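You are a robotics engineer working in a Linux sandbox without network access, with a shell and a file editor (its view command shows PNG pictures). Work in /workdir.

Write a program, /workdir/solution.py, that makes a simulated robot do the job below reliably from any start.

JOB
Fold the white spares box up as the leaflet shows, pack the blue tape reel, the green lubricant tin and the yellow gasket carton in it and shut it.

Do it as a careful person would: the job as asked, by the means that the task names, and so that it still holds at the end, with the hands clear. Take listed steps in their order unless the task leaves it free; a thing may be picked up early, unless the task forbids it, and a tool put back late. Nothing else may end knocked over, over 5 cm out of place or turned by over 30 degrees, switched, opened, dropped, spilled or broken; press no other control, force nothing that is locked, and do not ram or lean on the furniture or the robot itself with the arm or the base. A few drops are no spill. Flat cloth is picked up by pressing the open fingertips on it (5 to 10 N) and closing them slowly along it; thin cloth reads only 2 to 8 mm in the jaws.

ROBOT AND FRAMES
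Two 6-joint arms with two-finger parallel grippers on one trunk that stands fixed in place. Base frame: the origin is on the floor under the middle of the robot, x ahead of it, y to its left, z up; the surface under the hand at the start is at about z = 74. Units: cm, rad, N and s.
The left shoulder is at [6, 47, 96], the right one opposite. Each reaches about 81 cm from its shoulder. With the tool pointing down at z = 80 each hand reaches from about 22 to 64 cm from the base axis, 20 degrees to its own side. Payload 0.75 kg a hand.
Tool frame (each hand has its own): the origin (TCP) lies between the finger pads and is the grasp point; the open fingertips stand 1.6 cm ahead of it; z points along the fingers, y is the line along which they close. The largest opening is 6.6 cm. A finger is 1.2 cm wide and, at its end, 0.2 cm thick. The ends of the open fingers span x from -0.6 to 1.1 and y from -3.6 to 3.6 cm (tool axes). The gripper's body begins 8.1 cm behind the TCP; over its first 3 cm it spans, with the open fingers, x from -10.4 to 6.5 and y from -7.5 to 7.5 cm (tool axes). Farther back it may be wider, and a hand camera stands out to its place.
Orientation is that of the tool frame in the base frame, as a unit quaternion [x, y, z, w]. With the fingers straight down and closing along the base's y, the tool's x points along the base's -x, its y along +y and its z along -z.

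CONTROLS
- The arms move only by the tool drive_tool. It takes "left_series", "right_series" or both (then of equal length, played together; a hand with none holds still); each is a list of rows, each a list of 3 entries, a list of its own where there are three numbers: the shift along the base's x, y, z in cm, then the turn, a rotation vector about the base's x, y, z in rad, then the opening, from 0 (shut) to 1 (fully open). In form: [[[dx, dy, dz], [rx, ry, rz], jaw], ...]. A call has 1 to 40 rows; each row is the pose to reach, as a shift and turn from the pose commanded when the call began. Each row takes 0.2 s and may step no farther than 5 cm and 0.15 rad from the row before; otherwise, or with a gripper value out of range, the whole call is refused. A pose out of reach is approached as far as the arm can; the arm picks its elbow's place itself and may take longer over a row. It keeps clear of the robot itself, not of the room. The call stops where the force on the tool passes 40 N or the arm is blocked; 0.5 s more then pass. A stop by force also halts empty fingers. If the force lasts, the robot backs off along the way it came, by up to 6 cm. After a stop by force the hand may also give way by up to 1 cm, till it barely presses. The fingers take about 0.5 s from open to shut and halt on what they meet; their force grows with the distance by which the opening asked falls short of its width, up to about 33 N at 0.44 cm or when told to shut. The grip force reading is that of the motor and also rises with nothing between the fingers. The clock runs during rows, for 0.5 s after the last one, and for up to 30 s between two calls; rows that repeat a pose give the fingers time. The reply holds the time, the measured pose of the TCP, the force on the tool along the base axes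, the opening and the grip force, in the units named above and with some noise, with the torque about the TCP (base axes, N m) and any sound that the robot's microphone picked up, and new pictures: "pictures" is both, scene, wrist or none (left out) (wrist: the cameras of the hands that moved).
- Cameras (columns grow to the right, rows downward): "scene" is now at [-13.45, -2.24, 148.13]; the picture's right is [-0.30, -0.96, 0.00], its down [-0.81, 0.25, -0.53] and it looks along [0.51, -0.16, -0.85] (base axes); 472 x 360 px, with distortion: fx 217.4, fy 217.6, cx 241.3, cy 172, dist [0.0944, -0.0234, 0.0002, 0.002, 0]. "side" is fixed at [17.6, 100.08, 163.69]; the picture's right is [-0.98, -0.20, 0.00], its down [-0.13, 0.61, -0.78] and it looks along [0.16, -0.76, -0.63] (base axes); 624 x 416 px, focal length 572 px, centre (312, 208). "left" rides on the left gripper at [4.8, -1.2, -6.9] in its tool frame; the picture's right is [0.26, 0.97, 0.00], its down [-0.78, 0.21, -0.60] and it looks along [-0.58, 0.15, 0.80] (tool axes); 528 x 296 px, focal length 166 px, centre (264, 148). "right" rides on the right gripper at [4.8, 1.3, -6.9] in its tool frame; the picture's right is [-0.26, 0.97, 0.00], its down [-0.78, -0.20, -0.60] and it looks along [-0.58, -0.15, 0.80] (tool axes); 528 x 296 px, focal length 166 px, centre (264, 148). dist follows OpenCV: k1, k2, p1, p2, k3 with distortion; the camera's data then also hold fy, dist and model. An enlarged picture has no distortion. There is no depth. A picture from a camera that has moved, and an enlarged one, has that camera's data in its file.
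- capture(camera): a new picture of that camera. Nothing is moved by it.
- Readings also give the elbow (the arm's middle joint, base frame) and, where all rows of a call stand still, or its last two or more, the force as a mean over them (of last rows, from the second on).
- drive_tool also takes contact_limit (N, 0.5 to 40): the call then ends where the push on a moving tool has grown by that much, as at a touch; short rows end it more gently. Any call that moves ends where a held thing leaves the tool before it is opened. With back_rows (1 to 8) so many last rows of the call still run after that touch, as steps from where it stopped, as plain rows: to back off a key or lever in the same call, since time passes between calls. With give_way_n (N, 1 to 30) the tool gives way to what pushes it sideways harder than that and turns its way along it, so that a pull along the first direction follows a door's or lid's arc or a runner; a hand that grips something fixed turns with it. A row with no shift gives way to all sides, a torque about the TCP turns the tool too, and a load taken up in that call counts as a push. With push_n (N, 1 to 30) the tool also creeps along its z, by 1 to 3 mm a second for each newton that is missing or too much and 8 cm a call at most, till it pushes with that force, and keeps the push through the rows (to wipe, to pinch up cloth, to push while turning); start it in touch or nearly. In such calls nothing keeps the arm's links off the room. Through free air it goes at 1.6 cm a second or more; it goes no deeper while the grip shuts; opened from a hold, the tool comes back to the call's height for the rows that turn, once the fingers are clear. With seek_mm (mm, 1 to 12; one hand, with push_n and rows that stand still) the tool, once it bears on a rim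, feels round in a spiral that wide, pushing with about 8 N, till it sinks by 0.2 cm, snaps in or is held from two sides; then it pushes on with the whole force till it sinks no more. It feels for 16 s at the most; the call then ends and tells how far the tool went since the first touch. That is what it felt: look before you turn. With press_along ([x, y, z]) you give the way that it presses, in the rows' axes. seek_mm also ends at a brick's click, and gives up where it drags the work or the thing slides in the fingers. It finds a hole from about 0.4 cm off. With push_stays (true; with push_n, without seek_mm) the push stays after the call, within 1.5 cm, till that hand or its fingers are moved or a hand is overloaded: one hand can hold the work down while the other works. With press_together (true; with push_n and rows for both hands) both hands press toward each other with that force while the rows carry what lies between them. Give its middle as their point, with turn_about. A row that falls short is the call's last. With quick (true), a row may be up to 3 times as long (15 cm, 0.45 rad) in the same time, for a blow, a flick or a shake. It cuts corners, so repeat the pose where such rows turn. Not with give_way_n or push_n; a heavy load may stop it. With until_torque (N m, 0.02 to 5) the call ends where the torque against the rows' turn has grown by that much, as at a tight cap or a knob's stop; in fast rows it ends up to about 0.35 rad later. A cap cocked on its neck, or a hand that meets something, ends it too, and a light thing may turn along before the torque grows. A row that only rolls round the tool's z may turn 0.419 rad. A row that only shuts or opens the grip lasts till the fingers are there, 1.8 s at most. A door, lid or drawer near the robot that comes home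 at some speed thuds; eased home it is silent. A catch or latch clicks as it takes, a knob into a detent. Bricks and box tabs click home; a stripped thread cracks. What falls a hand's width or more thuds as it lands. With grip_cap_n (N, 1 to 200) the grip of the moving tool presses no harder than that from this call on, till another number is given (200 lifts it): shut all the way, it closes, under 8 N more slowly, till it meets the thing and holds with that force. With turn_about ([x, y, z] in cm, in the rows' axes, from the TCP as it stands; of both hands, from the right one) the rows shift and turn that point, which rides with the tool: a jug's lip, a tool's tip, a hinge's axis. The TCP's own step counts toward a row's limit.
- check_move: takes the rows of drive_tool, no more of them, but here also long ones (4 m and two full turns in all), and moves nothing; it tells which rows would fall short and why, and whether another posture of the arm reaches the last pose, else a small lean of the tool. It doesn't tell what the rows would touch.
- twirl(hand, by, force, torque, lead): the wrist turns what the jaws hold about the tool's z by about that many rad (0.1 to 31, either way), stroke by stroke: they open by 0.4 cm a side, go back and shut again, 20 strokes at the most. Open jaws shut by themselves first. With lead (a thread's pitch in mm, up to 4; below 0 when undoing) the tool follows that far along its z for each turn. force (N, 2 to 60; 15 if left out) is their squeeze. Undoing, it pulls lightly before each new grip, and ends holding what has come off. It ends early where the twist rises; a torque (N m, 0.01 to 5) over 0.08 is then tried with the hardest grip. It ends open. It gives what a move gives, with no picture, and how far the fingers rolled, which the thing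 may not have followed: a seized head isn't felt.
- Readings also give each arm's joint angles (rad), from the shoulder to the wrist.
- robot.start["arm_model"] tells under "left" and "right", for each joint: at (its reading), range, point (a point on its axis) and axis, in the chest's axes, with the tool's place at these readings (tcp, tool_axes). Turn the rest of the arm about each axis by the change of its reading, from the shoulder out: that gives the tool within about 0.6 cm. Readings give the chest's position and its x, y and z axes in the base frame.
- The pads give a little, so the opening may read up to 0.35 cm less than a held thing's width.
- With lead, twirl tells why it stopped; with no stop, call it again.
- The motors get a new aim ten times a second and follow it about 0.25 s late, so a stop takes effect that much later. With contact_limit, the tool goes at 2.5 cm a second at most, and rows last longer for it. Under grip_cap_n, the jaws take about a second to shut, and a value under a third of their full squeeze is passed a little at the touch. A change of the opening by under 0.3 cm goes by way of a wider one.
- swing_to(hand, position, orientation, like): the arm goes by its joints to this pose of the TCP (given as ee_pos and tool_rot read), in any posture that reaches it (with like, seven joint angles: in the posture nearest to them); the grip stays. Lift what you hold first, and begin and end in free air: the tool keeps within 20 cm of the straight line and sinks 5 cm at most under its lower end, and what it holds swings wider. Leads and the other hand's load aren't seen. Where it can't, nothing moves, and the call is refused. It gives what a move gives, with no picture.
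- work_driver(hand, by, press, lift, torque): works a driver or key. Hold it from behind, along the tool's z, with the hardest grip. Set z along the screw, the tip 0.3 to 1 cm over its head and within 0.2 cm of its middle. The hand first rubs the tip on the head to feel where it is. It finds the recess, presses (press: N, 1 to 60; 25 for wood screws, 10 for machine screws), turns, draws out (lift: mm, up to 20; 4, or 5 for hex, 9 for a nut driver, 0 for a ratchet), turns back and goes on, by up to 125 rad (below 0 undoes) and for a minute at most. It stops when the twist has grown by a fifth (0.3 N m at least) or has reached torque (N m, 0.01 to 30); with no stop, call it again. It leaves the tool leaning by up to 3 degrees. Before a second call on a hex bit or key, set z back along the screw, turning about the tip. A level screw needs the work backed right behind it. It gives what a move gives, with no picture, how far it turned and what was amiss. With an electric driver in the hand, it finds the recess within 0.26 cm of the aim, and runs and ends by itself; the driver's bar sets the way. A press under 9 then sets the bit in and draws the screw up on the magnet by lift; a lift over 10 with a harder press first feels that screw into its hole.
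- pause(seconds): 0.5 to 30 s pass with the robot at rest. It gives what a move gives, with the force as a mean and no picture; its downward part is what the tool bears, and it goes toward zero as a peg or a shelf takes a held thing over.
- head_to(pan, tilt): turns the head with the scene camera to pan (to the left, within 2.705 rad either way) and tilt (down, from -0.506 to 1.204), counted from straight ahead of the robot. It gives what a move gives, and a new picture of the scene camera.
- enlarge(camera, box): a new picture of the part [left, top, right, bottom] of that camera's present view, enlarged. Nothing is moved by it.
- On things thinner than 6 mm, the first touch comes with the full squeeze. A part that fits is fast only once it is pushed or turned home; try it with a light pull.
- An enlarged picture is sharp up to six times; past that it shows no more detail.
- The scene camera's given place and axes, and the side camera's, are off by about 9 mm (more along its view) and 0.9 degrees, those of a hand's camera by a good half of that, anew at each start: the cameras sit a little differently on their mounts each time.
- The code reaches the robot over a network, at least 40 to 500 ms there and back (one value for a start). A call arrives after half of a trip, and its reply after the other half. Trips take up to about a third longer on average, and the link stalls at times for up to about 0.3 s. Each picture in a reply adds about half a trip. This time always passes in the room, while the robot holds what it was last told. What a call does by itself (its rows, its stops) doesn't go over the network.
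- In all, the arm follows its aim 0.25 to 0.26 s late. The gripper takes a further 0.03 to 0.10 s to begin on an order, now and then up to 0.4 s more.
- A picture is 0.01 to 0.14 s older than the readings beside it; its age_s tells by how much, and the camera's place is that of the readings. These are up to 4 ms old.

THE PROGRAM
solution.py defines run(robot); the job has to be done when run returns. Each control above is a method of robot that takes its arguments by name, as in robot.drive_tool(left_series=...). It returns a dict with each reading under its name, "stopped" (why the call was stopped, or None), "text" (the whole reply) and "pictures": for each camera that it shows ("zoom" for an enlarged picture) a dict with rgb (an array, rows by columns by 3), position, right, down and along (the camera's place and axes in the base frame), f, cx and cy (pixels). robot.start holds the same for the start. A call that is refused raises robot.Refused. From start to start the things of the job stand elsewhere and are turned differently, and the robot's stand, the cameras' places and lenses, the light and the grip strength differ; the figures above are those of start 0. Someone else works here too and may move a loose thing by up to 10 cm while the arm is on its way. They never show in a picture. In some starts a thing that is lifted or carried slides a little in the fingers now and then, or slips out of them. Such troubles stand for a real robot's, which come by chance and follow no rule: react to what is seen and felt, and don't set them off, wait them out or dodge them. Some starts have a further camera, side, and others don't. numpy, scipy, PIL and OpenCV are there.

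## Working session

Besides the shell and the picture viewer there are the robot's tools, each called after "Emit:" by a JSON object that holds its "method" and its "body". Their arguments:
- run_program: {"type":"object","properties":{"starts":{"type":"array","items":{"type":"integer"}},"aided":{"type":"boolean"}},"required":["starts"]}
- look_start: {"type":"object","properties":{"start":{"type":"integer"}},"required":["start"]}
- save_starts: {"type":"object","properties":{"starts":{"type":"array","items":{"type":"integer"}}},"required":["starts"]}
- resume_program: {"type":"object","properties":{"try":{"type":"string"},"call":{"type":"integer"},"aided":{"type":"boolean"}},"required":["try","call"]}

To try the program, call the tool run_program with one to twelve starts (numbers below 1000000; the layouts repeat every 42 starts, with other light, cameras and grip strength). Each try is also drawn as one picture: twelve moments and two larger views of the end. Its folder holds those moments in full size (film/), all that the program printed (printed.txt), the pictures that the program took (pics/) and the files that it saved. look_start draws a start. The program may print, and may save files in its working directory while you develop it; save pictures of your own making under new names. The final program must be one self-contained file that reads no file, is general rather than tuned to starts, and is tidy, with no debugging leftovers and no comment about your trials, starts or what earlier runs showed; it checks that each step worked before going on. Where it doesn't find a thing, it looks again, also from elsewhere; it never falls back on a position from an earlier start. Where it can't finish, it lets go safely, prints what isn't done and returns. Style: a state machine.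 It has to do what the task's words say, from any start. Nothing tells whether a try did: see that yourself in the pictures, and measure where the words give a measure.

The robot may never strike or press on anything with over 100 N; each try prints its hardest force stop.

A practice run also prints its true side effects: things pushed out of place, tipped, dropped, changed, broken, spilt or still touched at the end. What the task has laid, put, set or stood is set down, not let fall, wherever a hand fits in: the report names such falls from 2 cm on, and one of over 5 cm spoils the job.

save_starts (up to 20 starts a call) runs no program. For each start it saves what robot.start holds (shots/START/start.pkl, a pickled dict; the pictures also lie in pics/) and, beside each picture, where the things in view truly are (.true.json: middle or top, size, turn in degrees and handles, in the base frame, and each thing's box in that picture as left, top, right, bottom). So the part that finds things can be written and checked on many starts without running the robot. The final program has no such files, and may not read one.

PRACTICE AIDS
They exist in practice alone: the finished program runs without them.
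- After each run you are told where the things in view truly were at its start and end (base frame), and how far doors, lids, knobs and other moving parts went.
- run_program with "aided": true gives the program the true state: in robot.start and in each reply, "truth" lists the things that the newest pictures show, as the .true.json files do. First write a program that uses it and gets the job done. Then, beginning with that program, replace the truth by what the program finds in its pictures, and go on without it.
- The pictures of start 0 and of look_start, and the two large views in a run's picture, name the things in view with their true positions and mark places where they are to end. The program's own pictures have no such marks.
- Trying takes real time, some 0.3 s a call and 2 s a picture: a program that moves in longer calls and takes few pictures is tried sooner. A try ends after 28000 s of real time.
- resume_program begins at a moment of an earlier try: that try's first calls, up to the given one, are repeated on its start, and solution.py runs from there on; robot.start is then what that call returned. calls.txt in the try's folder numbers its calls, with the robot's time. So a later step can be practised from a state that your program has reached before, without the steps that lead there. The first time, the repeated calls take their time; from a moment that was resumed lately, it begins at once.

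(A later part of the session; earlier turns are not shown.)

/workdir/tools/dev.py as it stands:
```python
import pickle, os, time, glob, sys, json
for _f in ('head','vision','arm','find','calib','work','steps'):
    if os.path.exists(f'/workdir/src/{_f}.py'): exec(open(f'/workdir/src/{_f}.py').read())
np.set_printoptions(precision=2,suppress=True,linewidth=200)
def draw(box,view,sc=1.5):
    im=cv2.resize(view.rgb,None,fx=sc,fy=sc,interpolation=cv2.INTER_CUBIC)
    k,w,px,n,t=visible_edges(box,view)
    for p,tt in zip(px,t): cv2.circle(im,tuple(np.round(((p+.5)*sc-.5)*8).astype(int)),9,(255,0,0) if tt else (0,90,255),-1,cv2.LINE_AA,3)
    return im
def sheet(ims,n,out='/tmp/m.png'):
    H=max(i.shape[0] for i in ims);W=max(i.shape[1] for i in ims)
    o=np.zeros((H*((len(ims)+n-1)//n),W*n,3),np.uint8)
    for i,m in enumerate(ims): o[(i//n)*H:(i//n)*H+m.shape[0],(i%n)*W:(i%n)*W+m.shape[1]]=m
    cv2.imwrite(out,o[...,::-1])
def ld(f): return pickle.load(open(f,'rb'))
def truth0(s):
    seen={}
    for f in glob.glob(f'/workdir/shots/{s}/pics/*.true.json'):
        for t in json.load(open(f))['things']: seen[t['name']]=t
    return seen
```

```bash
cd /workdir; cat src/head.py src/arm.py src/work.py
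```

```text
"""Folds the white spares box, packs three things in it and shuts it. Units: cm, degrees for creases, else rad."""
from functools import cache
from itertools import product

import cv2
import numpy as np
from scipy.spatial.transform import Rotation as Rot

TABLE = 74.0
HANDS = ('left', 'right')
TIP = np.array([0.3, 0.0, 1.6])      # the middle of the fingertips, from the TCP in tool axes
OPENING = 6.6


class Failed(Exception):
    """A step that could not be done."""


def turn(rotvec):
    return cv2.Rodrigues(np.array(rotvec, float))[0]


def rotvec(R):
    return Rot.from_matrix(R).as_rotvec()


def unit(v):
    v = np.array(v, float)
    return v / np.linalg.norm(v)


def axes(z, x):
    """The tool's axes with the fingers along z and the hand camera's side toward x."""
    z = unit(z)
    x = unit(np.array(x, float) - z * np.dot(x, z))
    return np.c_[x, np.cross(z, x), z]


def lean(degrees, toward):
    """The direction that leans so far from straight down toward a level direction."""
    t = np.radians(degrees)
    return np.r_[unit(toward[:2]) * np.sin(t), -np.cos(t)]




# ---------------------------------------------------------------- arms
JOINTS = [0, 1, 3, 4, 5, 6]
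STIFFNESS = np.array([43, 265, 227, 10.4, 37, 10.4]) * 100      # of the joints, N cm / rad
FRICTION = np.array([4, 10, 6, 3, 2.4, 5.5]) / 1000             # how far a moving joint trails its command, rad
WEIGHT, WEIGHT_BACK = 9.3, 20.6                                 # the hand sags under this load, so far behind its tips


class Arm:
    """One arm: its kinematics, what was last commanded, and how its readings differ from the truth."""

    def __init__(self, start, hand):
        model = start['arm_model'][hand]
        chest, origin = np.array(start['chest axes']).T, np.array(start['chest position'])
        self.hand = hand
        self.home = np.array(model['at'])[JOINTS]
        self.limits = np.array(model['range'])[JOINTS] + [0.04, -0.04]
        self.points = np.array(model['point'])[JOINTS] @ chest.T + origin
        self.axes = np.array([unit(chest @ a) for a in np.array(model['axis'])[JOINTS]])
        self.R0 = Rot.from_matrix(chest @ np.array(model['tool_axes']).T).as_matrix()
        self.p0 = chest @ model['tcp'] + origin + self.R0 @ TIP
        self.offsets = np.zeros(6)      # true joint angles less their readings
        self.mount = np.zeros(6)        # true hand camera less its given place, in tool axes
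        self.read(start)
        self.jaw = min(1.0, self.width / OPENING)
        self.restart()

    def read(self, reply):
        self.q = np.array(reply[self.hand + '_joint angles'])[JOINTS] + self.offsets
        self.width = reply[self.hand + '_gripper_width']
        self.force = np.array(reply.get(self.hand + '_mean force', reply[self.hand + '_wrist_force']))
        self.tip, self.R = self.forward(self.q)[:2]

    def restart(self):
        """Begins anew from the measured pose, in which the hand is taken to bear on nothing."""
        self.goal = self.q.copy()
        self.trail = np.zeros(6)
        self.push, self.pushing = np.zeros(3), 0
        self.sent = self.command(self.q)

    def torques(self, q, force, at):
        return self.jacobian(q).T @ np.r_[force, np.cross(self.forward(q)[1] @ at, force)]

    def command(self, q, width=0.0):
        """The joint angles to command, so that the hand is at the true posture q and the finger `pushing` pushes."""
        load = self.torques(q, self.push, [0, self.pushing * width / 2, 0]) + self.torques(q, [0, 0, WEIGHT], [0, 0, -WEIGHT_BACK])
        return q - self.offsets + self.trail * FRICTION + load / STIFFNESS

    def advance(self, q):
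        self.trail = np.clip(self.trail + (q - self.goal) / 0.002, -1, 1)
        self.goal = q.copy()

    def forward(self, q):
        """Fingertip place, tool axes, and the joints' places and axes."""
        R, t, points, dirs = np.eye(3), np.zeros(3), [], []
        for point, axis, angle in zip(self.points, self.axes, q - self.home):
            points.append(R @ point + t)
            dirs.append(R @ axis)
            step = turn(axis * angle)
            t, R = t + R @ (point - step @ point), R @ step
        return R @ self.p0 + t, R @ self.R0, np.array(points), np.array(dirs)

    def jacobian(self, q):
        tip, _, points, dirs = self.forward(q)
        return np.r_[np.cross(dirs, tip - points).T, dirs.T]

    def solve(self, tip, R, seed):
        """Joint angles near the seed for this pose, or None."""
        q = np.array(seed, float)
        for _ in range(50):
            p, S, points, dirs = self.forward(q)
            error = np.r_[tip - p, 20 * rotvec(R @ S.T)]
            if np.linalg.norm(error) < 0.02:
                return q
            J = np.r_[np.cross(dirs, p - points).T, 20 * dirs.T]
            step = np.linalg.solve(J.T @ J + 0.5 * np.eye(6), J.T @ error)
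            q = np.clip(q + step * min(1, 0.4 / np.abs(step).max()), *self.limits.T)
        return None

    def posture(self, tip, R):
        """Joint angles for this pose with the elbow up and the forearm rolled least, or None."""
        wrist = tip - R[:, 2] * np.linalg.norm(self.p0 - self.points[4]) - self.points[1]
        if np.linalg.norm(wrist) > 60.0:
            return None
        was = self.points[4] - self.points[1]
        seed = np.array([0, 0.6, 1.3, 0, 1.0, 0])
        seed[0] = self.home[0] + self.axes[0, 2] * (np.arctan2(wrist[1], wrist[0]) - np.arctan2(was[1], was[0]))
        S, dirs = self.forward(seed)[1::2]
        x = S.T @ R[:, 0]
        seed[5] = np.clip(np.arctan2(x[1], x[0]) * np.sign(dirs[5] @ S[:, 2]), -2.9, 2.9)
        return self.solve(tip, R, seed)

    def finger(self, side):
        """The tip of the finger on the tool's +y (1) or -y (-1) side."""
        return self.tip + side * self.width / 2 * self.R[:, 1]

    def view(self, pic, q=None, slack=(0.12, 0.005), offsets=None):
        """The hand camera's picture, placed where the camera truly is."""
        q = self.q if q is None else q
        tip, R = self.forward(q)[:2]
        read_tip, read_R = self.forward(q - self.offsets)[:2]
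        view = View(pic, slack, tip)
        mount = turn(self.mount[3:])
        view.R = R @ mount @ read_R.T @ view.R
        view.eye = tip + R @ (self.mount[:3] + mount @ read_R.T @ (view.eye - read_tip))
        return view


class Rig:
    """Both arms. Moves are given as true joint angles."""

    def __init__(self, robot):
        self.robot = robot
        self.arms = {hand: Arm(robot.start, hand) for hand in HANDS}
        self.reply, self.clicks = robot.start, 0

    def take(self, reply):
        self.reply = reply
        self.clicks += sum(line.count('click') for line in reply.get('text', '').splitlines() if line.startswith('heard'))
        for arm in self.arms.values():
            arm.read(reply)
        return reply

    def play(self, series, **options):
        """Plays {arm: [(joint angles to command, jaw), ...]}; returns why it was stopped, or None."""
        count = max(len(rows) for rows in series.values())
        for first in range(0, count, 40):
            for arm, rows in series.items():
                rows = (rows + rows[-1:] * count)[first:min(first + 40, count)]
                tip0, R0 = arm.forward(arm.sent)[:2]
                out = []
                for q, jaw in rows:
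                    tip, R = arm.forward(q)[:2]
                    shift = tip - tip0 - (R - R0) @ TIP
                    out.append([shift.tolist(), rotvec(R @ R0.T).tolist(), float(np.clip(jaw, 0, 1))])
                options[arm.hand + '_series'] = out
                arm.sent, arm.jaw = rows[-1][0].copy(), rows[-1][1]
            stopped = self.take(self.robot.drive_tool(**options))['stopped']
            if stopped:
                for arm in self.arms.values():
                    if arm in series or 'force' in stopped:
                        arm.restart()
                return stopped
        return None

    def rows(self, arm, path, widths, pushes, step, hold=0):
        """Rows (joint angles to command, jaw) through true postures, none much longer than `step`."""
        def split(q0, q1, size):
            (p0, R0), (p1, R1) = arm.forward(q0)[:2], arm.forward(q1)[:2]
            n = int(np.ceil(max(np.linalg.norm(p1 - p0) / size, np.linalg.norm(rotvec(R1 @ R0.T)) / min(0.11, 0.06 * size),
                                np.abs(q1 - q0).max() / min(0.1, 0.06 * size), 1)))
            return [q0 + (q1 - q0) * i / n for i in range(1, n + 1)]

        rows = [(arm.sent, arm.jaw)]
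        for waypoint, width, arm.push in zip(path, np.broadcast_to(widths, len(path)), np.broadcast_to(pushes, (len(path), 3))):
            commands, was = [rows[-1][0]], rows[-1][1] * OPENING
            for q in split(arm.goal, waypoint, step):
                arm.advance(q)
                commands += split(commands[-1], arm.command(q, width or arm.width), step + 0.5)
            stages = max(1, int(abs(width - was) / 0.5))      # the jaw is quicker than the arm, so it follows in stages
            shares = np.floor(np.linspace(0, stages, len(commands))[1:]) / stages
            rows += [(c, (was + share * (width - was)) / OPENING) for c, share in zip(commands[1:], shares)]
        return rows[1:] + rows[-1:] * hold

    def line(self, arm, poses, seed=None):
        """True joint angles along straight lines through these (tip, R); R may be None to keep it."""
        q = arm.goal if seed is None else seed
        out = []
        for tip, R in poses:
            p0, R0 = arm.forward(q)[:2]
            R = R0 if R is None else R
            spin = rotvec(R @ R0.T)
            n = int(np.ceil(max(np.linalg.norm(tip - p0) / 2.0, np.linalg.norm(spin) / 0.1, 1)))
            for i in range(1, n + 1):
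                q = arm.solve(p0 + (tip - p0) * i / n, turn(spin * i / n) @ R0, q)
                if q is None:
                    raise Failed(f'the {arm.hand} hand cannot reach {np.round(tip, 1)}')
                out.append(q)
        return out

    def follow(self, arm, path, step=1.0, width=None, push=None, hold=0, **options):
        """Goes through true joint angles; the opening to ask and the push are one for all or one for each."""
        rows = self.rows(arm, path, arm.jaw * OPENING if width is None else width, arm.push if push is None else push, step, hold)
        return self.play({arm: rows}, **options)

    def move(self, arm, *poses, **options):
        return self.follow(arm, self.line(arm, poses), **options)

    def shift(self, arm, by, **options):
        return self.move(arm, (arm.forward(arm.goal)[0] + by, None), **options)

    def anchor(self, arm):
        """Takes the measured posture for the goal of the command that stands."""
        arm.goal = arm.q.copy()
        arm.sent = arm.command(arm.q, arm.width)

    def settle(self, arm, within=0.12, tries=3):
        """Leads the command on till the fingertips are at their goal."""
        goal = arm.goal
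        tip, R = arm.forward(goal)[:2]
        for _ in range(tries):
            if max(np.linalg.norm(tip - arm.tip), 8 * np.linalg.norm(rotvec(R @ arm.R.T))) < within:
                return True
            self.anchor(arm)
            self.follow(arm, [goal])
        return False

    def grip(self, arm, width, hold=1, **options):
        return self.follow(arm, [arm.goal], width=width, hold=hold, **options)

    def bear(self, arm, force, finger=0, **options):
        """Lets the fingertips, or the one on this side, push with this force where they are."""
        arm.trail = np.clip(arm.trail + arm.torques(arm.goal, force - arm.push, np.zeros(3)) / STIFFNESS / FRICTION, -1, 1)
        arm.push, arm.pushing = np.array(force, float), finger
        return self.follow(arm, [arm.goal], **options)


# ---------------------------------------------------------------- working at the box
UP, U, V = np.eye(3)[[2, 0, 1]]
DOWN = axes(-UP, -U)
TOO_DEAR = 25.0


def straddle(out, tilt, side, sway=0, swing=0):
    """Tool axes with the finger on this side of the tool toward `out`, and higher than the other by the tilt.

    The hand sways about the line of the tips and swings about the upright (degrees)."""
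    t, s, w = np.radians([tilt, sway, swing])
    y = out * np.cos(t) + UP * np.sin(t)
    z = turn(y * s) @ (out * np.sin(t) - UP * np.cos(t))
    return turn(UP * w) @ np.c_[np.cross(side * y, z), side * y, z]


def finger_at(point, R, finger, width=OPENING):
    """The pose in which the fingertip on this side is at the point."""
    return point - finger * width / 2 * R[:, 1], R


def back_off(pose, by):
    return pose[0] - by * pose[1][:, 2], pose[1]


def raised(pose, by):
    return pose[0] + by * UP, pose[1]


class Bench:
    """The robot together with what it knows of the box. Places are in the box frame unless named otherwise."""

    def __init__(self, robot):
        self.robot = robot
        self.rig = Rig(robot)
        self.left, self.right = (self.rig.arms[h] for h in HANDS)
        self.box = self.cal = self.scene = None

    def rest(self, arm):
        return arm.posture(np.array([30, 42 if arm is self.left else -42, 102.0]), DOWN)

    def park(self, *arms):
        for arm in arms or (self.left, self.right):
            if np.abs(arm.goal - self.rest(arm)).max() > 0.15:
                self.travel(arm, self.rest(arm), OPENING)

    def enlarge(self, points, margin=10):
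        px = self.scene.project(points)
        size = np.array(self.scene.rgb.shape[1::-1])
        low, high = np.clip(px.min(0) - margin, 0, size - 20), np.clip(px.max(0) + margin, 20, size)
        return self.robot.enlarge(camera='scene', box=[int(v) for v in (*low, *high)])['pictures']['zoom']

    def calibrate(self):
        rig = self.rig
        self.park()
        self.scene = View(rig.take(self.robot.head_to(pan=0.25, tilt=0.95))['pictures']['scene'])
        self.box, score = find_blank(self.scene)
        outline = np.c_[SAMPLES[:, 1:3], np.zeros(len(SAMPLES))]
        self.cal = cal = Calibration(rig, self.box, self.enlarge(self.box.world(outline)))
        cal.refine([0])
        for arm in rig.arms.values():
            mounts = []
            for q in cal.postures(arm, 5):
                rig.follow(arm, [q], step=3.5, hold=1, pictures='wrist')
                cal.add(arm, rig.reply['pictures'][arm.hand])
                if len(mounts) < 2:
                    pic = self.robot.enlarge(camera=arm.hand, box=[164, 60, 364, 172])['pictures']['zoom']
                    mount, share = camera_on_fingers(arm, pic)
                    if share > 0.85:
                        mounts.append(mount)
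                        cal.fingers[arm.hand] = np.mean(mounts, 0)
                cal.refine([len(cal.shots) - 1])
            self.park(arm)
        print(cal.refine())

    # -- poses in the box frame
    def pose(self, tip, R=None):
        return self.box.world(tip), None if R is None else self.box.R @ R

    def tip(self, arm, finger=0):
        return self.box.local(arm.finger(finger))

    def other(self, arm):
        return self.right if arm is self.left else self.left

    def hand_cost(self, poses, card):
        """What it costs to have the hand's body in these poses, near the table, the stand or the card's points."""
        gaps = [min(clearance(*pose), block_gap(card, pose)) for pose in (self.pose(*pose) for pose in poses)]
        return np.exp((1.0 - min(gaps)) / 0.35)

    def arm_cost(self, arm, poses):
        """How badly the arm would do with these poses, and its postures in them."""
        path = [arm.posture(*self.pose(*poses[0]))]
        for pose in poses[1:]:
            path.append(None if path[-1] is None else arm.solve(*self.pose(*pose), path[-1]))
        if path[-1] is None:
            return np.inf, None
        q = np.array(path)
        margins = np.abs(arm.limits - q[..., None]).min(2) / [0.05, 0.06, 0.1, 0.2, 0.1, 0.3]
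        costs = (3 * np.exp(-margins).sum(1) + np.exp((0.65 - q[:, 2]) / 0.15) + np.exp((0.3 - np.abs(q[:, 4])) / 0.1)
                 + (q[:, 3] / 2) ** 2)
        return costs.max() + 0.5 * np.abs(np.diff(q[:, 3])).sum(), q

    def rank(self, options, card, count=1):
        """The cheapest of the options (cost, arm, poses, choice), each as (cost, arm, poses, choice, postures)."""
        options = sorted(((cost + self.hand_cost(poses, card), *rest, poses, choice) for cost, *rest, poses, choice in options),
                         key=lambda o: o[0])
        best = []
        for cost, arm, poses, choice in options:
            if cost > (best[-1][0] if len(best) == count else TOO_DEAR):
                break
            more, path = self.arm_cost(arm, poses)
            if cost + more < TOO_DEAR:
                best = sorted(best + [(cost + more, arm, poses, choice, path)], key=lambda o: o[0])[:count]
        return best

    def arm_gap(self, arm, q, width, other_q, other_width):
        """How far two arms in these postures stay apart."""
        a, b = arm.forward(q), self.other(arm).forward(other_q)
        forearms = [np.linspace(m[2][2], m[2][4], 9) for m in (a, b)]
        return min(hand_gap(a[:2], width, b[:2], other_width), block_gap(forearms[0], b[:2]) - 4, block_gap(forearms[1], a[:2]) - 4,
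                   np.linalg.norm(forearms[0][:, None] - forearms[1], axis=2).min() - 8)

    def room(self, arm, q, width, card):
        """How far the arm in this posture stays from everything."""
        other, pose = self.other(arm), arm.forward(q)[:2]
        return min(clearance(*pose), block_gap(card, pose, np.vstack([BLOCKS, finger_blocks(width)])), pose[0][2] - TABLE - 2.5,
                   self.arm_gap(arm, q, width, other.q, other.width))

    def travel(self, arm, q, width=None):
        """Goes by the joints to a posture in free air, by way of higher ones if need be."""
        width = arm.jaw * OPENING if width is None else width
        card = self.box.outline() if self.box else np.zeros((1, 3))
        wide = max(width, arm.width)

        def lifted(posture, by):
            return posture - by * np.array([0, 0.02, 0, 0, 0, 0])

        ways = [[q]] + [[lifted(arm.goal, by), lifted(q, by), q] for by in (5, 10, 18)]
        ways += [[lifted(arm.goal, by), self.rest(arm), lifted(q, by), q] for by in (0, 10)]
        needed = min(1.5, self.room(arm, q, wide, card) - 0.3, self.room(arm, arm.goal, wide, card) - 0.3)
        best = (-np.inf, None)
        for way in ways:
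            stops = [arm.goal] + way
            room = min(self.room(arm, p, wide, card) for a, b in zip(stops, stops[1:])
                       for p in np.linspace(a, b, int(np.abs(b - a).max() / 0.1) + 2))
            best = max(best, (room, way), key=lambda b: b[0])
            if room >= needed:
                break
        if len(best[1]) > 1: print('   travel via', len(best[1]), round(best[0], 1), round(needed, 1))
        stopped = self.rig.follow(arm, best[1], step=3.5, width=width, push=np.zeros(3), hold=1)
        self.rig.anchor(arm)
        if stopped:
            raise Failed(f'the {arm.hand} hand met something on its way')

    def go(self, arm, *poses, **options):
        return self.rig.move(arm, *[self.pose(*pose) for pose in poses], **options)

    def trace(self, arm, poses, widths=None, pushes=None, **options):
        """Goes through poses that lie close together, each with its opening and push."""
        path = [arm.goal]
        for pose in poses:
            path.append(self.rig.line(arm, [self.pose(*pose)], path[-1])[-1])
        return self.rig.follow(arm, path[1:], width=widths, push=None if pushes is None else pushes @ self.box.R.T, **options)

    def together(self, *moves):
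        """Takes each (arm, pose, push) a short way at the same time."""
        return self.rig.play({arm: self.rig.rows(arm, self.rig.line(arm, [self.pose(*pose)]), arm.jaw * OPENING, self.box.R @ push, 0.5)
                              for arm, pose, push in moves})

    def bear(self, arm, force, finger=0, **options):
        return self.rig.bear(arm, self.box.R @ np.array(force, float), finger, **options)

    def leave(self, arm, by=6.0):
        """Draws the hand back along its fingers and up."""
        self.rig.anchor(arm)
        self.rig.move(arm, (arm.tip + 0.5 * UP - 0.5 * arm.R[:, 2], None), (arm.tip + by * (0.6 * UP - 0.7 * arm.R[:, 2]), None),
                      step=2, push=np.zeros(3))
```

```bash
cd /workdir; cat src/calib.py src/dbg.py tools/feas.py; cat tools/p.sh tools/zm.sh
```

```text
# ---------------------------------------------------------------- clearance
# The hand's body as blocks (low and high corner), from the middle of the fingertips in tool axes.
BLOCKS = np.array([[[-2, -7.6, -12.5], [2, 7.6, -9.3]], [[2, -3, -16], [5, 3, -8.8]], [[5, -3, -16], [7.5, 3, -10]],
                   [[-10.4, -3, -16], [-2, 3, -11.5]], [[-12, -3, -17], [-10.4, 3, -13]], [[-3.5, -3.5, -24], [3.5, 3.5, -12.5]]])
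STAND_EDGE, STAND_TOP = 19.5, 85.5


def block_points(blocks, spacing=2.5):
    grids = [np.meshgrid(*[np.linspace(a, b, int((b - a) / spacing) + 2) for a, b in zip(*block)]) for block in blocks]
    return np.vstack([np.reshape(grid, (3, -1)).T for grid in grids])


BODY = block_points(BLOCKS)


@cache
def finger_blocks(width):
    return np.array([[[-0.5 - 0.17 * d, min(inner, outer), -d], [0.5 + 0.17 * d, max(inner, outer), 3.1 - d]]
                     for d in (3.1, 6.2, 9.3) for side in (-1, 1)
                     for inner, outer in [(side * width / 2, side * (width / 2 + 0.2 + min(0.33 * d, 2.4)))]])


def block_gap(points, pose, blocks=BLOCKS):
    """The least distance of the points from the blocks of a hand in this pose."""
    p = (points - pose[0]) @ pose[1]
    x, y, z = (np.maximum(blocks[:, :1, i] - p[:, i], p[:, i] - blocks[:, 1:, i]) for i in range(3))
    deepest = np.maximum(np.maximum(x, y), z).min()
    return deepest if deepest < 0 else np.sqrt((np.maximum(x, 0) ** 2 + np.maximum(y, 0) ** 2 + np.maximum(z, 0) ** 2).min())


@cache
def hand_shape(width):
    return np.vstack([BODY, block_points(finger_blocks(width), 9)]), np.vstack([BLOCKS, finger_blocks(width)])


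def hand_gap(pose, width, other_pose, other_width):
    return min(block_gap(a[0] + hand_shape(wa)[0] @ a[1].T, b, hand_shape(wb)[1])
               for a, wa, b, wb in ((pose, width, other_pose, other_width), (other_pose, other_width, pose, width)))


def clearance(tip, R):
    """How far the hand's body stays from low things on the table and from the robot's own stand."""
    p = np.vstack([tip + BODY @ R.T, tip - R[:, 2] * np.array([[0], [4], [7]])])
    stand = np.maximum(p[:, 0] - STAND_EDGE, p[:, 2] - STAND_TOP)
    return min(p[:len(BODY), 2].min() - TABLE - 2.0, stand.min())


# ---------------------------------------------------------------- calibration
def camera_on_fingers(arm, pic):
    """How far the hand camera sits from its given place, told by the open fingertips' outline, and how well that fits."""
    view = View(pic)
    tip, R = arm.forward(arm.q - arm.offsets)[:2]
    points, normals = [], []
    for side in (-1, 1):
        corners = np.array([(0.92, 0.9, -2), (0.5, 0.15, 0), (0.5, 0, 0), (-0.5, 0, 0), (-1.1, 0.14, -2)])
        corners = tip + ((corners + [0, OPENING / 2, 0]) * [1, side, 1]) @ R.T
        px = view.project(corners)
        for i in (0, 2, 3):
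            normal = unit((px[i + 1] - px[i])[::-1] * [1, -1])
            normal *= np.sign(normal @ (px[i] - px.mean(0)))
            for s in np.linspace(0.1, 0.9, 7):
                points.append(corners[i] + s * (corners[i + 1] - corners[i]))
                normals.append(normal)
    points, normals = np.array(points), np.array(normals)
    best = np.zeros(3)
    for span, step, gap in ((2.1, 0.15, 6), (0.3, 0.05, 3), (0.08, 0.016, 1.2)):
        grid = best + np.stack(np.meshgrid(*[np.arange(-span, span + 1e-6, step)] * 3), -1).reshape(-1, 3)
        px = view.project(points - (grid @ R.T)[:, None])
        rise = view.sample(view.light, px + gap * normals) - view.sample(view.light, px - gap * normals)
        score = np.tanh(rise / 0.8).mean(1)
        best = grid[np.argmax(score)]
    return best, np.mean(rise[np.argmax(score)] > 0.2)


class Calibration:
    """Joint offsets and camera mounts of both arms, from pictures of the blank while it lies still."""
    OFFSETS = np.array([0.03, 0.012, 0.012, 0.07, 0.02, 0.07])
    MOUNT = np.array([0.6, 0.6, 0.6, 0.005, 0.005, 0.005])
    SCENE = np.array([1.0, 1.0, 1.0, 0.016, 0.016, 0.016])
    NOISE = np.diag([0.08] * 3 + [0.003] * 3) ** 2

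    def __init__(self, rig, box, scene_pic):
        self.rig, self.box = rig, box
        self.shots = [(None, scene_pic, None)]
        self.scene = np.zeros(6)
        self.fingers = {}

    def add(self, arm, pic):
        self.shots.append((arm, pic, arm.q - arm.offsets))

    def scene_view(self, pic, slack=(0.05, 0.0005)):
        view = View(pic, slack)
        view.R, view.eye = turn(self.scene[3:]) @ view.R, view.eye + self.scene[:3]
        view.pivot = view.eye.copy()
        return view

    def measure(self, shot, wide):
        """What one picture says about the unknowns: (J, information, its vector, share of edges found)."""
        arm, pic, q = shot
        J = np.zeros((6, 34))
        if arm is None:
            view = self.scene_view(pic, (2.0, 0.03) if wide else (0.5, 0.01))
            J[:, 28:] = np.eye(6)
        else:
            view = arm.view(pic, q + arm.offsets, (2.0, 0.08) if wide else (0.5, 0.02))
            c = 4 + 12 * HANDS.index(arm.hand)
            J[:, c:c + 6] = arm.jacobian(q + arm.offsets)
            J[:, c + 6:c + 12] = np.kron(np.eye(2), arm.forward(q + arm.offsets)[1])
        J[:3, :3] = -np.eye(3)
        J[:, 3] = -np.r_[np.cross([0, 0, 1], view.pivot - self.box.origin), 0, 0, 1]
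        share, count, cov = fit(self.box.copy(), [view], reach=2.5 if wide else 0.6, rounds=18 if wide else 11)
        H = np.linalg.inv(cov[6:, 6:])
        seen = H - np.diag(1 / np.repeat(view.slack, 3) ** 2)
        soften = np.linalg.inv(np.eye(6) + seen @ self.NOISE)
        return J, soften @ seen, soften @ H @ view.twist, share if count > 25 else 0

    def refine(self, wide=()):
        arms = [self.rig.arms[h] for h in HANDS]
        found = [self.measure(shot, i in wide) for i, shot in enumerate(self.shots)]
        now = np.concatenate([[0, 0, self.box.origin[2] - TABLE, 0]]
                             + [np.r_[a.offsets, a.mount] for a in arms] + [self.scene])
        sigma = np.concatenate([[10, 10, 0.2, 1]] + [np.r_[self.OFFSETS, self.MOUNT]] * 2 + [self.SCENE])
        for hand, mount in self.fingers.items():
            c = 10 + 12 * HANDS.index(hand)
            now[c:c + 3] -= mount
            sigma[c:c + 3] = 0.05
        good = [f for f in found if f[3] > 0.6]
        trust = np.ones(len(good))
        for _ in range(6):
            H = np.diag(1 / sigma ** 2) + sum(k * J.T @ W @ J for k, (J, W, _, _) in zip(trust, good))
            d = np.linalg.solve(H, -now / sigma ** 2 + sum(k * J.T @ g for k, (J, _, g, _) in zip(trust, good)))
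            misfit = [(g - W @ J @ d) @ np.linalg.pinv(W, 1e-9) @ (g - W @ J @ d) for J, W, g, _ in good]
            trust = 1 / (1 + np.array(misfit) / 25)
        self.box.origin += d[:3]
        self.box.R = turn([0, 0, d[3]]) @ self.box.R
        for i, arm in enumerate(arms):
            change = d[4 + 12 * i:10 + 12 * i]
            arm.offsets, arm.goal, arm.q = arm.offsets + change, arm.goal + change, arm.q + change
            arm.tip, arm.R = arm.forward(arm.q)[:2]
            arm.mount = arm.mount + d[10 + 12 * i:16 + 12 * i]
        self.scene = self.scene + d[28:]
        return [round(float(f[3]), 2) for f in found], np.round(misfit, 0)

    def postures(self, arm, count):
        """Postures above the blank that see much of its outline and differ well from each other."""
        rng = np.random.default_rng(1)
        outline = self.box.world(np.c_[SAMPLES[:, 1:3], np.zeros(len(SAMPLES))])
        options = []
        for _ in range(1500):
            tip = np.r_[rng.uniform([30, -12], [50, 40]), TABLE + rng.uniform(7, 13)]
            a, b = rng.uniform(0, 2 * np.pi, 2)
            R = axes(lean(rng.uniform(0, 32), [np.cos(a), np.sin(a)]), [np.cos(b), np.sin(b), 0])
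            d = (outline - tip) @ R - [4.8, 0, -8.5]
            depth = d @ [-0.6, 0, 0.8]
            share = np.mean((np.abs(d[:, 1]) < 1.3 * depth) & (np.abs(d @ [-0.8, 0, -0.6] + 0.25 * depth) < 0.5 * depth))
            if share < 0.55 or clearance(tip, R) < 5 or (tip + BODY @ R.T)[:, 0].max() > 58:
                continue
            q = arm.posture(tip, R)
            if q is not None and q[2] > 0.6 and 0.35 < q[4] < 1.8 and abs(q[3]) < 1.0 and -1.2 < q[5] < 2.4:
                J = np.c_[arm.jacobian(q), np.kron(np.eye(2), R)] * np.r_[self.OFFSETS, self.MOUNT]
                options.append((q, share * J.T @ np.linalg.inv(self.NOISE) @ J, share))
            if len(options) >= 60:
                break
        if len(options) < count:
            raise Failed(f'the {arm.hand} hand cannot look at the blank')
        chosen = [max(options, key=lambda o: o[2])]
        while len(chosen) < count:
            H = np.eye(12) + sum(o[1] for o in chosen)
            chosen.append(max(options, key=lambda o: np.linalg.slogdet(H + o[1])[1]))
        return [o[0] for o in chosen]


import pickle, os
np.set_printoptions(precision=2,suppress=True,linewidth=200)
def save(o,n): pickle.dump(o,open(n+'.pkl','wb'))
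def truth(r):
    t=r.get('truth') or []
    return {x['name']:x for x in (t['things'] if isinstance(t,dict) else t)}
class Dev(Job):
    shown={}; watch=(); quiet=False
    def setup(s):
        key='/workdir/cache/'+'_'.join(str(v) for v in s.robot.start['right_ee_pos'])+'.pkl'
        s.cams=dict(s.robot.start['pictures']); s.T={}; s.now={}
        if not os.path.exists(key):
            s.calibrate()
            pickle.dump(([(a.offsets,a.mount) for a in (s.left,s.right)],s.cal.scene,s.box.origin,s.box.yaw,s.cal.fingers),open(key,'wb'))
        else:
            A,sc,o,yaw,fi=pickle.load(open(key,'rb'))
            for a,(off,m) in zip((s.left,s.right),A): a.offsets,a.mount=off,m; a.read(s.robot.start); a.restart()
            s.scene=View(s.rig.take(s.robot.head_to(pan=0.25,tilt=0.95))['pictures']['scene'])
            s.box=Box(o,yaw); s.cal=Calibration(s.rig,s.box,None); s.cal.scene=sc; s.cal.fingers=fi
        s.off=s.box.origin-np.r_[truth(s.robot.start)['white spares box']['centre'][:2],s.box.origin[2]] if truth(s.robot.start) else 0
        print('box',s.off,s.box.origin,np.degrees(s.box.yaw).round(1))
    def log(s,a,m=''):
        print(m,a.hand[0],*([s.tip(a,-1),s.tip(a,1)] if a.width>0.7 else [s.tip(a)]),'goal',s.box.local(a.forward(a.goal)[0]),'F',(s.box.R.T@a.force).round(0),'w',a.width,'ff',s.rig.reply[a.hand+'_finger_force'])
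    def see(s,at=(0,0,2),rad=16,cam='side'):
        v=View(s.cams[cam]) if cam=='side' else s.scene
        P=s.box.world(at); q=v.project(P); w=v.f[0]*rad/((P-v.eye)@v.R[:,2]); H,W=v.rgb.shape[:2]; h=w*H/W
        x=np.clip(q[0],w,W-w); y=np.clip(q[1],h,H-h)
        r=s.robot.enlarge(camera=cam,box=[int(x-w),int(y-h),int(x+w),int(y+h)]); s.tell(r); return r
    def tell(s,r):
        T=truth(r); s.T.update(T); b=T.get('white spares box')
        now={SHORT[n[17:]]:t['now'] for n,t in T.items() if 'now' in t and 'spares' in n}; s.now.update(now)
        if T: print('   see',b and (b['centre'],b['yaw'],b['tilt']),' '.join(f'{k} {now[k]:.{int(k in s.watch)}f}' for k in HINGES if k in now and abs(now[k])>0.6 and (k in s.watch or abs(now[k]-s.shown.get(k,0))>1.5)))
        s.shown.update({k:v for k,v in now.items() if abs(v-s.shown.get(k,0))>1.5})
    def peek(s,at=(0,0,2),rad=17):
        if not s.quiet: s.see(at,rad,'side' if 'side' in s.cams else 'scene')
    def look(s,*a,**k):
        P=s.box.world([[u,v,w] for u in(-14,14) for v in (-16,25) for w in (0,5)])
        px=s.scene.project(P); size=np.array(s.scene.rgb.shape[1::-1]); lo,hi=np.clip(px.min(0)-5,0,size-20),np.clip(px.max(0)+5,20,size)
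        r=s.robot.enlarge(camera='scene',box=[int(v) for v in (*lo,*hi)]); s.tell(r); T=truth(r)
        save((s.box.origin,s.box.R,s.box.angles,s.cal.scene,r['pictures']['zoom'],T,[(a.q,a.width,a.offsets) for a in (s.left,s.right)]),f'look{s.robot.n:03d}')
        t=T['white spares box']; s.box.angles.update(s.now); fr=panel_frames(s.box.angles)
        ax=[np.arctan2(x['axis'][1],x['axis'][0])-np.arctan2(*PANELS[SHORT[n[17:]]][2][::-1]) for n,x in T.items() if 'now' in x and 'spares' in n and SHORT[n[17:]] in('back','front','sideL','sideR','lid','flap')]
        yaw=np.angle(np.mean(np.exp(1j*np.array(ax)))) if ax else np.radians(t['yaw'])
        s.box.R=turn([0,0,yaw]); s.box.angles['tilt']=s.box.angles['back'] if t['tilt']>20 else 0
        s.box.origin=np.r_[(t['centre']-s.box.R@folded(s.box.angles,'base',0,0))[:2],s.box.origin[2]]+s.off
SHORT={'back wall':'back','left back ear':'earBL','right back ear':'earBR','left front ear':'earFL','right front ear':'earFR','left side':'sideL','right side':'sideR','lid':'lid','left lid wing':'wingL','right lid wing':'wingR','front wall':'front','wall top':'top','inner wall':'inner','lid flap':'flap'}
class Tap:
    def __init__(s,robot,n=0): s.r=robot; s.n=n; s.start=robot.start; s.Refused=robot.Refused
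    def __getattr__(s,k):
        f=getattr(s.r,k)
        def g(**a):
            s.n+=1; r=f(**a)
            for l in r.get('text','').split('\n'):
                if k!='check_move' and any(w in l for w in ('sound','hear','click','thud','short','reach','meet')): print('   SOUND',s.n,l[:200])
            if r.get('stopped'): print('   STOP',s.n,r['stopped'][:110])
            return r
        return g
def register():
    import sys,types
    m=sys.modules['sol']=types.ModuleType('sol')
    for k,v in list(globals().items()):
        if isinstance(v,type) and v.__module__ in (__name__,'sol'): v.__module__='sol'; setattr(m,k,v)
def mark(b,name):
    t=b.robot; b.robot=b.rig.robot=None
    pickle.dump((b,t.n),open(f'/workdir/cache/ck_{name}.pkl','wb')); b.robot=b.rig.robot=t; print('== mark',name,'call',t.n)
def begin(robot,name=None,cls=None,call=None):
    register()
    if name is None:
        b=(cls or Dev)(Tap(robot)); b.setup(); return b
    b,n=pickle.load(open(f'/workdir/cache/ck_{name}.pkl','rb')); b.robot=b.rig.robot=Tap(robot,call or n); b.rig.take(robot.start); return b
exec(open('/workdir/tools/dev.py').read())
import builtins
class Stop(Exception): pass
class Fake:
    start=ld('/workdir/shots/31/start.pkl')
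class Probe(Job):
    def pair(s,*a):
        out=[]; global print
        print=lambda *x: out.append(x)
        try: Job.pair(s,*a)
        finally: print=builtins.print
        raise Stop(out[0][3][0],out[0][2][0])
    def only(s,r,what):
        r=Job.only(s,r,what); raise Stop(r[0],r[1].hand[0])
    def log(s,*a): pass
P=Probe(Fake())
def cost(f,x,y,yaw,**ang):
    P.box=Box([x,y,74.05],np.radians(yaw),ang)
    try: f(P)
    except Stop as e: return f'{e.args[0]:4.1f}{e.args[1]}'
    except Failed: return '  -  '
#!/bin/bash
d=${RUN:-$(ls -d /workdir/runs/* | sort -V | tail -1)}
sed -n "${1:-1},${2:-999}p" $d/printed.txt | sed 's/  */ /g; s/\[ /[/g; s/ \]/]/g' | cut -c1-${3:-170}
#!/bin/bash
# montage of zooms of latest run: cols scale [first last]
d=${RUN:-$(ls -d /workdir/runs/* | sort -V | tail -1)}
python3 /workdir/tools/mont.py /tmp/m.png $1 $2 $(ls $d/pics/*${PAT:-zoom}*.png | sed -n "${3:-1},${4:-99}p")
```

```bash
cd /workdir; cat src/vision.py src/find.py
```

```text
# ---------------------------------------------------------------- the card model
# Box frame: origin on the table under the middle of the base, u to the right, v toward the lid, w up.
CARD = 0.28


def mirror(points):
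    return [(-u, v) for u, v in points][::-1]


def both(points):
    return points + mirror(points)


_SIDE = [(9.15, -5.57), (13.52, -5.57), (13.52, 5.57), (9.15, 5.57)]
_EAR_B = [(9.42, 5.57), (13.37, 5.57), (13.37, 8.55), (12.32, 10.56), (9.42, 10.56)]
_EAR_F = [(9.42, -5.57), (9.42, -11.09), (12.32, -11.09), (13.37, -9.1), (13.37, -5.57)]
_WING = [(8.7, 10.8), (9.3, 10.9), (10.0, 11.3), (11.0, 12.45), (12.25, 14.6), (12.25, 18.92), (8.7, 20.27)]
# name: (parent, a point of the crease, its axis, outline)
PANELS = {
    'base': (None, (0, 0), (1, 0), both([(9.15, -5.91), (9.15, 5.91)])),
    'sideR': ('base', (9.15, 0), (0, -1), _SIDE),
    'sideL': ('base', (-9.15, 0), (0, 1), mirror(_SIDE)),
    'earBR': ('sideR', (11, 5.57), (1, 0), _EAR_B),
    'earBL': ('sideL', (-11, 5.57), (1, 0), mirror(_EAR_B)),
    'earFR': ('sideR', (11, -5.57), (-1, 0), _EAR_F),
    'earFL': ('sideL', (-11, -5.57), (-1, 0), mirror(_EAR_F)),
    'front': ('base', (0, -5.91), (-1, 0), both([(9.3, -10.22), (9.3, -5.91)])),
    'top': ('front', (0, -10.22), (-1, 0), both([(8.9, -10.88), (8.9, -10.22)])),
    'inner': ('top', (0, -10.88), (-1, 0), both([(8.7, -14.92), (8.9, -10.88)])),
    'back': ('base', (0, 5.91), (1, 0), both([(9.15, 5.91), (9.15, 10.22)])),
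    'lid': ('back', (0, 10.22), (1, 0), both([(8.8, 10.22), (8.8, 21.0)])),
    'wingR': ('lid', (8.7, 15), (0, -1), _WING),
    'wingL': ('lid', (-8.7, 15), (0, 1), mirror(_WING)),
    'flap': ('lid', (0, 21.0), (1, 0), both([(8.2, 21.0), (7.1, 24.45)])),
}
NAMES = list(PANELS)
HINGES = NAMES[1:]


def lineage(name):
    return [] if name == 'base' else lineage(PANELS[name][0]) + [name]


def panel_frames(angles):
    """For each panel the turn and shift that carry its flat points to the folded box; 'tilt' tips it over its back crease."""
    R, pivot = turn([-np.radians(angles.get('tilt', 0.0)), 0, 0]), np.array([*PANELS['back'][1], CARD / 2])
    frames = {'base': (R, pivot - R @ pivot)}
    for name in HINGES:
        parent, point, axis, _ = PANELS[name]
        R0, t0 = frames[parent]
        pivot = np.array([*point, CARD / 2])
        R = turn(np.array([*axis, 0.0]) * np.radians(angles.get(name, 0.0)))
        frames[name] = (R0 @ R, t0 + R0 @ (pivot - R @ pivot))
    return frames


def folded(angles, name, u, v, w=CARD / 2):
    R, t = panel_frames(angles)[name]
    return R @ np.array([u, v, w]) + t


def _outline_samples(spacing=0.5):
    rows = []
    for k, name in enumerate(NAMES):
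        poly = np.array(PANELS[name][3], float)
        for a, b in zip(poly, np.roll(poly, -1, 0)):
            length = np.linalg.norm(b - a)
            n = int(length / spacing)
            for s in (np.arange(n) + 0.5) / max(n, 1):
                p, d = a + s * (b - a), (b - a) / length
                if name == 'inner' and p[1] < -14.9 and 3.1 < abs(p[0]) < 6.9:
                    if not 3.7 < abs(p[0]) < 6.3:
                        continue
                    p = p - [0, 0.33]
                rows.append([k, *p, *d])
    return np.array(rows)


def _half_planes(name):
    poly = cv2.convexHull(np.array(PANELS[name][3], np.float32))[:, 0].astype(float)
    d = np.roll(poly, -1, 0) - poly
    normal = np.c_[d[:, 1], -d[:, 0]] / np.linalg.norm(d, axis=1)[:, None]
    return normal, np.sum(normal * poly, 1)


SAMPLES = _outline_samples()
HALF_PLANES = [_half_planes(name) for name in NAMES]
MOVED_BY = np.array([[h in lineage(name) for h in HINGES] for name in NAMES])


def ray_hits(frames, eye, points):
    """Per point and panel, where the ray from the eye meets it (1 is at the point); inf where it misses."""
    out = np.full((len(points), len(NAMES)), np.inf)
    for k, name in enumerate(NAMES):
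        R, t = frames[name]
        e, d = R.T @ (eye - t), (points - eye) @ R
        s = (CARD / 2 - e[2]) / np.where(np.abs(d[:, 2]) < 1e-9, 1e-9, d[:, 2])
        normal, offset = HALF_PLANES[k]
        inside = np.all((e[:2] + s[:, None] * d[:, :2]) @ normal.T < offset + 0.05, 1) & (s > 0)
        out[inside, k] = s[inside]
    return out


# ---------------------------------------------------------------- cameras
class View:
    """A picture with its camera. A fit may move the camera about `pivot`, as far as `slack` (cm, rad) allows."""

    def __init__(self, pic, slack=(1e-3, 1e-5), pivot=None):
        self.rgb = np.asarray(pic['rgb'])
        self.R = Rot.from_matrix(np.c_[pic['right'], pic['down'], pic['along']]).as_matrix()
        self.eye = np.array(pic['position'], float)
        self.f = np.array([pic['f'], pic.get('fy', pic['f'])])
        self.c = np.array([pic['cx'], pic['cy']]) - 0.5
        self.dist = pic.get('dist')
        self.slack = slack
        self.pivot = self.eye.copy() if pivot is None else np.array(pivot, float)
        self.twist = np.zeros(6)
        log = np.log(self.rgb.astype(np.float32) + 6)
        self.light = cv2.GaussianBlur((log[..., 1] + log[..., 2]) / 2, (0, 0), 0.7)
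        self.brown = cv2.GaussianBlur(log[..., 0] - log[..., 2], (0, 0), 1.0)
        self.white = np.percentile(self.light[::2, ::2], 97)
        self.tint = np.median(self.brown[self.light > self.white - 0.35])
        robot = ((self.light < self.white - 1.0) & (self.brown < self.tint + 0.2)).astype(np.uint8)
        robot = cv2.morphologyEx(robot, cv2.MORPH_OPEN, np.ones((7, 7), np.uint8))
        self.hidden = cv2.dilate(robot, np.ones((5, 5), np.uint8)).astype(np.float32)

    def pose(self):
        R = turn(self.twist[3:])
        return R @ self.R, self.pivot + self.twist[:3] + R @ (self.eye - self.pivot)

    def project(self, points):
        R, eye = self.pose()
        d = (np.asarray(points, float) - eye) @ R
        z = np.maximum(d[..., 2], 1e-3)
        x, y = d[..., 0] / z, d[..., 1] / z
        if self.dist is not None:
            k1, k2, p1, p2, k3 = self.dist
            r = np.minimum(x * x + y * y, 3.0)
            g = 1 + r * (k1 + r * (k2 + r * k3))
            x, y = x * g + 2 * p1 * x * y + p2 * (r + 2 * x * x), y * g + p1 * (r + 2 * y * y) + 2 * p2 * x * y
        return np.stack([x, y], -1) * self.f + self.c

    def sample(self, image, px):
        px = px.astype(np.float32)
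        return cv2.remap(image, px[..., 0], px[..., 1], cv2.INTER_LINEAR, borderMode=cv2.BORDER_REPLICATE)

    def inside(self, px, margin=2):
        h, w = self.rgb.shape[:2]
        return (px[..., 0] > margin) & (px[..., 0] < w - 1 - margin) & (px[..., 1] > margin) & (px[..., 1] < h - 1 - margin)


class Box:
    """Where the box is (R, origin) and how far each crease is folded (degrees)."""

    def __init__(self, origin, yaw, angles=None):
        self.origin = np.array(origin, float)
        self.R = turn([0, 0, yaw])
        self.angles = dict.fromkeys(HINGES + ['tilt'], 0.0)
        self.angles.update(angles or {})

    def copy(self):
        other = Box(self.origin, 0, self.angles)
        other.R = self.R.copy()
        return other

    @property
    def yaw(self):
        return np.arctan2(self.R[1, 0], self.R[0, 0])

    def world(self, p):
        return np.asarray(p, float) @ self.R.T + self.origin

    def local(self, p):
        return (np.asarray(p, float) - self.origin) @ self.R

    def outline(self, **angles):
        """Points along all edges and creases, in the base frame."""
        frames = panel_frames({**self.angles, **angles})
        points = SAMPLES[::2]
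        R, t = (np.array([frames[n][i] for n in NAMES])[points[:, 0].astype(int)] for i in (0, 1))
        return self.world(np.einsum('nij,nj->ni', R, np.c_[points[:, 1:3], np.full(len(points), CARD / 2)]) + t)


def visible_edges(box, view):
    """The outline points that the view shows: panel, place, pixel, outward pixel normal, and whether table lies beyond."""
    frames = panel_frames(box.angles)
    eye = box.local(view.pose()[1])
    k = SAMPLES[:, 0].astype(int)
    R = np.array([frames[n][0] for n in NAMES])[k]
    t = np.array([frames[n][1] for n in NAMES])[k]
    mid = np.einsum('nij,nj->ni', R, np.c_[SAMPLES[:, 1:3], np.full(len(k), CARD / 2)]) + t
    along = np.einsum('nij,nj->ni', R[:, :, :2], SAMPLES[:, 3:5])
    ray = eye - mid
    ray /= np.linalg.norm(ray, axis=1)[:, None]
    facing = np.sum(R[:, :, 2] * ray, 1)
    point = mid + R[:, :, 2] * (np.sign(facing) * CARD / 2)[:, None]
    out = np.cross(along, ray) * np.sign(facing)[:, None]
    out /= np.linalg.norm(out, axis=1)[:, None] + 1e-9
    rows = np.arange(len(k))
    span = np.linalg.norm(eye - mid, axis=1)
    hits = ray_hits(frames, eye, mid - 0.1 * out)
    hits[rows, k] = np.inf
    seen = (hits.min(1) > 1 - 0.12 / span) & (np.abs(facing) > 0.15)
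    beyond = (ray_hits(frames, eye, mid + 0.45 * out).min(1) - 1) * span
    near = (ray_hits(frames, eye, mid + 0.15 * out).min(1) - 1) * span
    table = np.isinf(beyond) & np.isinf(near)
    seen &= table | (np.minimum(beyond, near) > 1.2)
    world = box.world(point)
    px = view.project(world)
    normal = view.project(box.world(point + 0.05 * out)) - px
    tangent = view.project(box.world(point + 0.05 * along)) - px
    tangent /= np.linalg.norm(tangent, axis=1)[:, None] + 1e-9
    normal -= tangent * np.sum(normal * tangent, 1)[:, None]
    normal /= np.linalg.norm(normal, axis=1)[:, None] + 1e-9
    seen &= view.inside(px) & ((world - view.pose()[1]) @ view.pose()[0][:, 2] > 2)
    seen &= view.sample(view.hidden, px[None])[0] < 0.5
    return k[seen], world[seen], px[seen], normal[seen], table[seen]


def edge_scores(view, px, normal, table, steps):
    """How much each step along the normal looks like the card's edge (0 to 1)."""
    pad = 4
    s = np.arange(steps[0] - pad, steps[-1] + pad + 1)
    line = px[:, None] + s[None, :, None] * normal[:, None]
    light, brown = view.sample(view.light, line), view.sample(view.brown, line)
    n = len(steps)

    def at(a, d):
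        return a[:, pad + d:pad + d + n]

    drop = at(light, -1) - at(light, 1)
    wide = at(light, -3) - at(light, 3)
    browner = np.maximum(at(brown, 3), at(brown, 4)) - at(brown, -3)
    on_table = np.clip(wide / 0.4, 0, 1) * np.clip((browner - 0.08) / 0.15, 0, 1) * np.clip(drop / 0.3, 0, 1)
    pale = np.minimum(at(light, -4), at(light, 4)) > view.white - 0.95
    on_card = 0.6 * np.clip((np.abs(drop) - 0.02) / 0.1, 0, 1) * pale * (np.abs(browner) < 0.25)
    strength = np.where(table[:, None], drop, np.abs(drop))
    left, right = np.roll(strength, 1, 1), np.roll(strength, -1, 1)
    peak = (strength >= left) & (strength > right)
    peak[:, [0, -1]] = False
    shift = np.clip(0.5 * (left - right) / np.minimum(left + right - 2 * strength, -1e-6), -0.5, 0.5)
    score = np.where(table[:, None], on_table, on_card) * peak * view.inside(line[:, pad:pad + n])
    return score, steps + shift


def fit(box, views, pose_slack=(1e-3, 1e-3, 1e-3, 1e-5, 1e-5, 1e-5), angle_slack=None, reach=1.5, rounds=14):
    """Moves the box, its creases and the cameras till the model's edges lie on those in the pictures.

    Returns the share of the edge points that found an edge, their number, and the covariance of the unknowns."""
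    free = list(angle_slack or {})
    nb = 6 + len(free)
    sigma = np.concatenate([pose_slack, np.radians([angle_slack[h] for h in free])]
                           + [np.repeat(v.slack, 3) if len(v.slack) == 2 else v.slack for v in views])
    x = np.concatenate([np.zeros(nb)] + [v.twist for v in views])
    columns = [HINGES.index(h) for h in free]
    for step in range(rounds):
        width = max(reach * 0.68 ** step, 0.03)
        H, g = np.diag(1 / sigma ** 2), -x / sigma ** 2
        frames = panel_frames(box.angles)
        found = total = 0
        for i, view in enumerate(views):
            k, world, px, normal, table = visible_edges(box, view)
            if len(k) == 0:
                continue
            grad = np.stack([np.sum((view.project(world + 0.01 * e) - px) * normal, 1) for e in np.eye(3)], 1) / 0.01
            spread = np.maximum(width * np.linalg.norm(grad, axis=1), 0.7)
            far = int(min(3 * spread.max(), 70)) + 2
            score, offset = edge_scores(view, px, normal, table, np.arange(-far, far + 1))
            like = score * np.exp(-0.5 * (offset / spread[:, None]) ** 2)
            mass = like.sum(1)
            residual = (like * offset).sum(1) / (mass + 1e-9)
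            weight = mass / (mass + 0.15) / (spread ** 2 + 0.5) * 0.4
            J = np.zeros((len(k), len(x)))
            J[:, :3], J[:, 3:6] = grad, np.cross(world - box.origin, grad)
            for j, h in enumerate(free):
                R, t = frames[h]
                pivot, axis = box.world(R @ [*PANELS[h][1], CARD / 2] + t), box.R @ R @ [*PANELS[h][2], 0]
                J[:, 6 + j] = np.cross(world - pivot, grad) @ axis * MOVED_BY[k, columns[j]]
            c = nb + 6 * i
            J[:, c:c + 3], J[:, c + 3:c + 6] = -grad, -np.cross(world - view.pivot - view.twist[:3], grad)
            H += J.T @ (J * weight[:, None])
            g += J.T @ (weight * residual)
            found += np.sum(mass > 0.2)
            total += len(k)
        d = np.linalg.solve(H, g)
        x += d
        box.origin = box.origin + d[:3]
        box.R = turn(d[3:6]) @ box.R
        for j, h in enumerate(free):
            box.angles[h] += np.degrees(d[6 + j])
        for i, view in enumerate(views):
            view.twist = x[nb + 6 * i:nb + 6 * i + 6].copy()
    return found / max(total, 1), found, np.linalg.inv(H)


# ---------------------------------------------------------------- finding the blank
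MAP_X, MAP_Y, MAP_STEP = (5.0, 80.0), (-40.0, 65.0), 0.25


def map_points(height):
    x, y = np.meshgrid(np.arange(*MAP_X, MAP_STEP), np.arange(*MAP_Y, MAP_STEP), indexing='ij')
    return np.dstack([x, y, np.full_like(x, height)])


def find_blank(view):
    """The flat blank, as the turn and place at which its outline best parts white from table brown."""
    px = view.project(map_points(TABLE + CARD))
    light, brown = view.sample(view.light, px), view.sample(view.brown, px)
    seen = view.inside(px)
    white_level = np.percentile(light[seen], 95)
    white = (light > white_level - 0.45) & seen
    table = (brown > np.median(brown[white]) + 0.25) & ~white & seen
    half = int(30 / MAP_STEP)
    white, table = (np.pad(m.astype(np.float32), half) for m in (white, table))
    best = (-np.inf,)
    for yaw in np.radians(np.arange(-180, 180, 4)):
        shape = np.zeros((2 * half + 1,) * 2, np.uint8)
        for _, _, _, outline in PANELS.values():
            corners = np.array(outline) @ turn([0, 0, yaw])[:2, :2].T / MAP_STEP + half
            cv2.fillPoly(shape, [np.round(corners[:, ::-1]).astype(np.int32)], 1)
        ring = (cv2.dilate(shape, np.ones((13, 13), np.uint8)) - shape).astype(np.float32)
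        shape = shape.astype(np.float32)
        score = (cv2.matchTemplate(white, 0.3 * shape - ring, cv2.TM_CCORR)
                 + cv2.matchTemplate(table, ring - 1.5 * shape, cv2.TM_CCORR))
        i, j = np.unravel_index(np.argmax(score), score.shape)
        if score[i, j] > best[0]:
            best = (score[i, j], MAP_X[0] + i * MAP_STEP, MAP_Y[0] + j * MAP_STEP, yaw)
    return Box([best[1], best[2], TABLE], best[3]), best[0] * MAP_STEP ** 2
```

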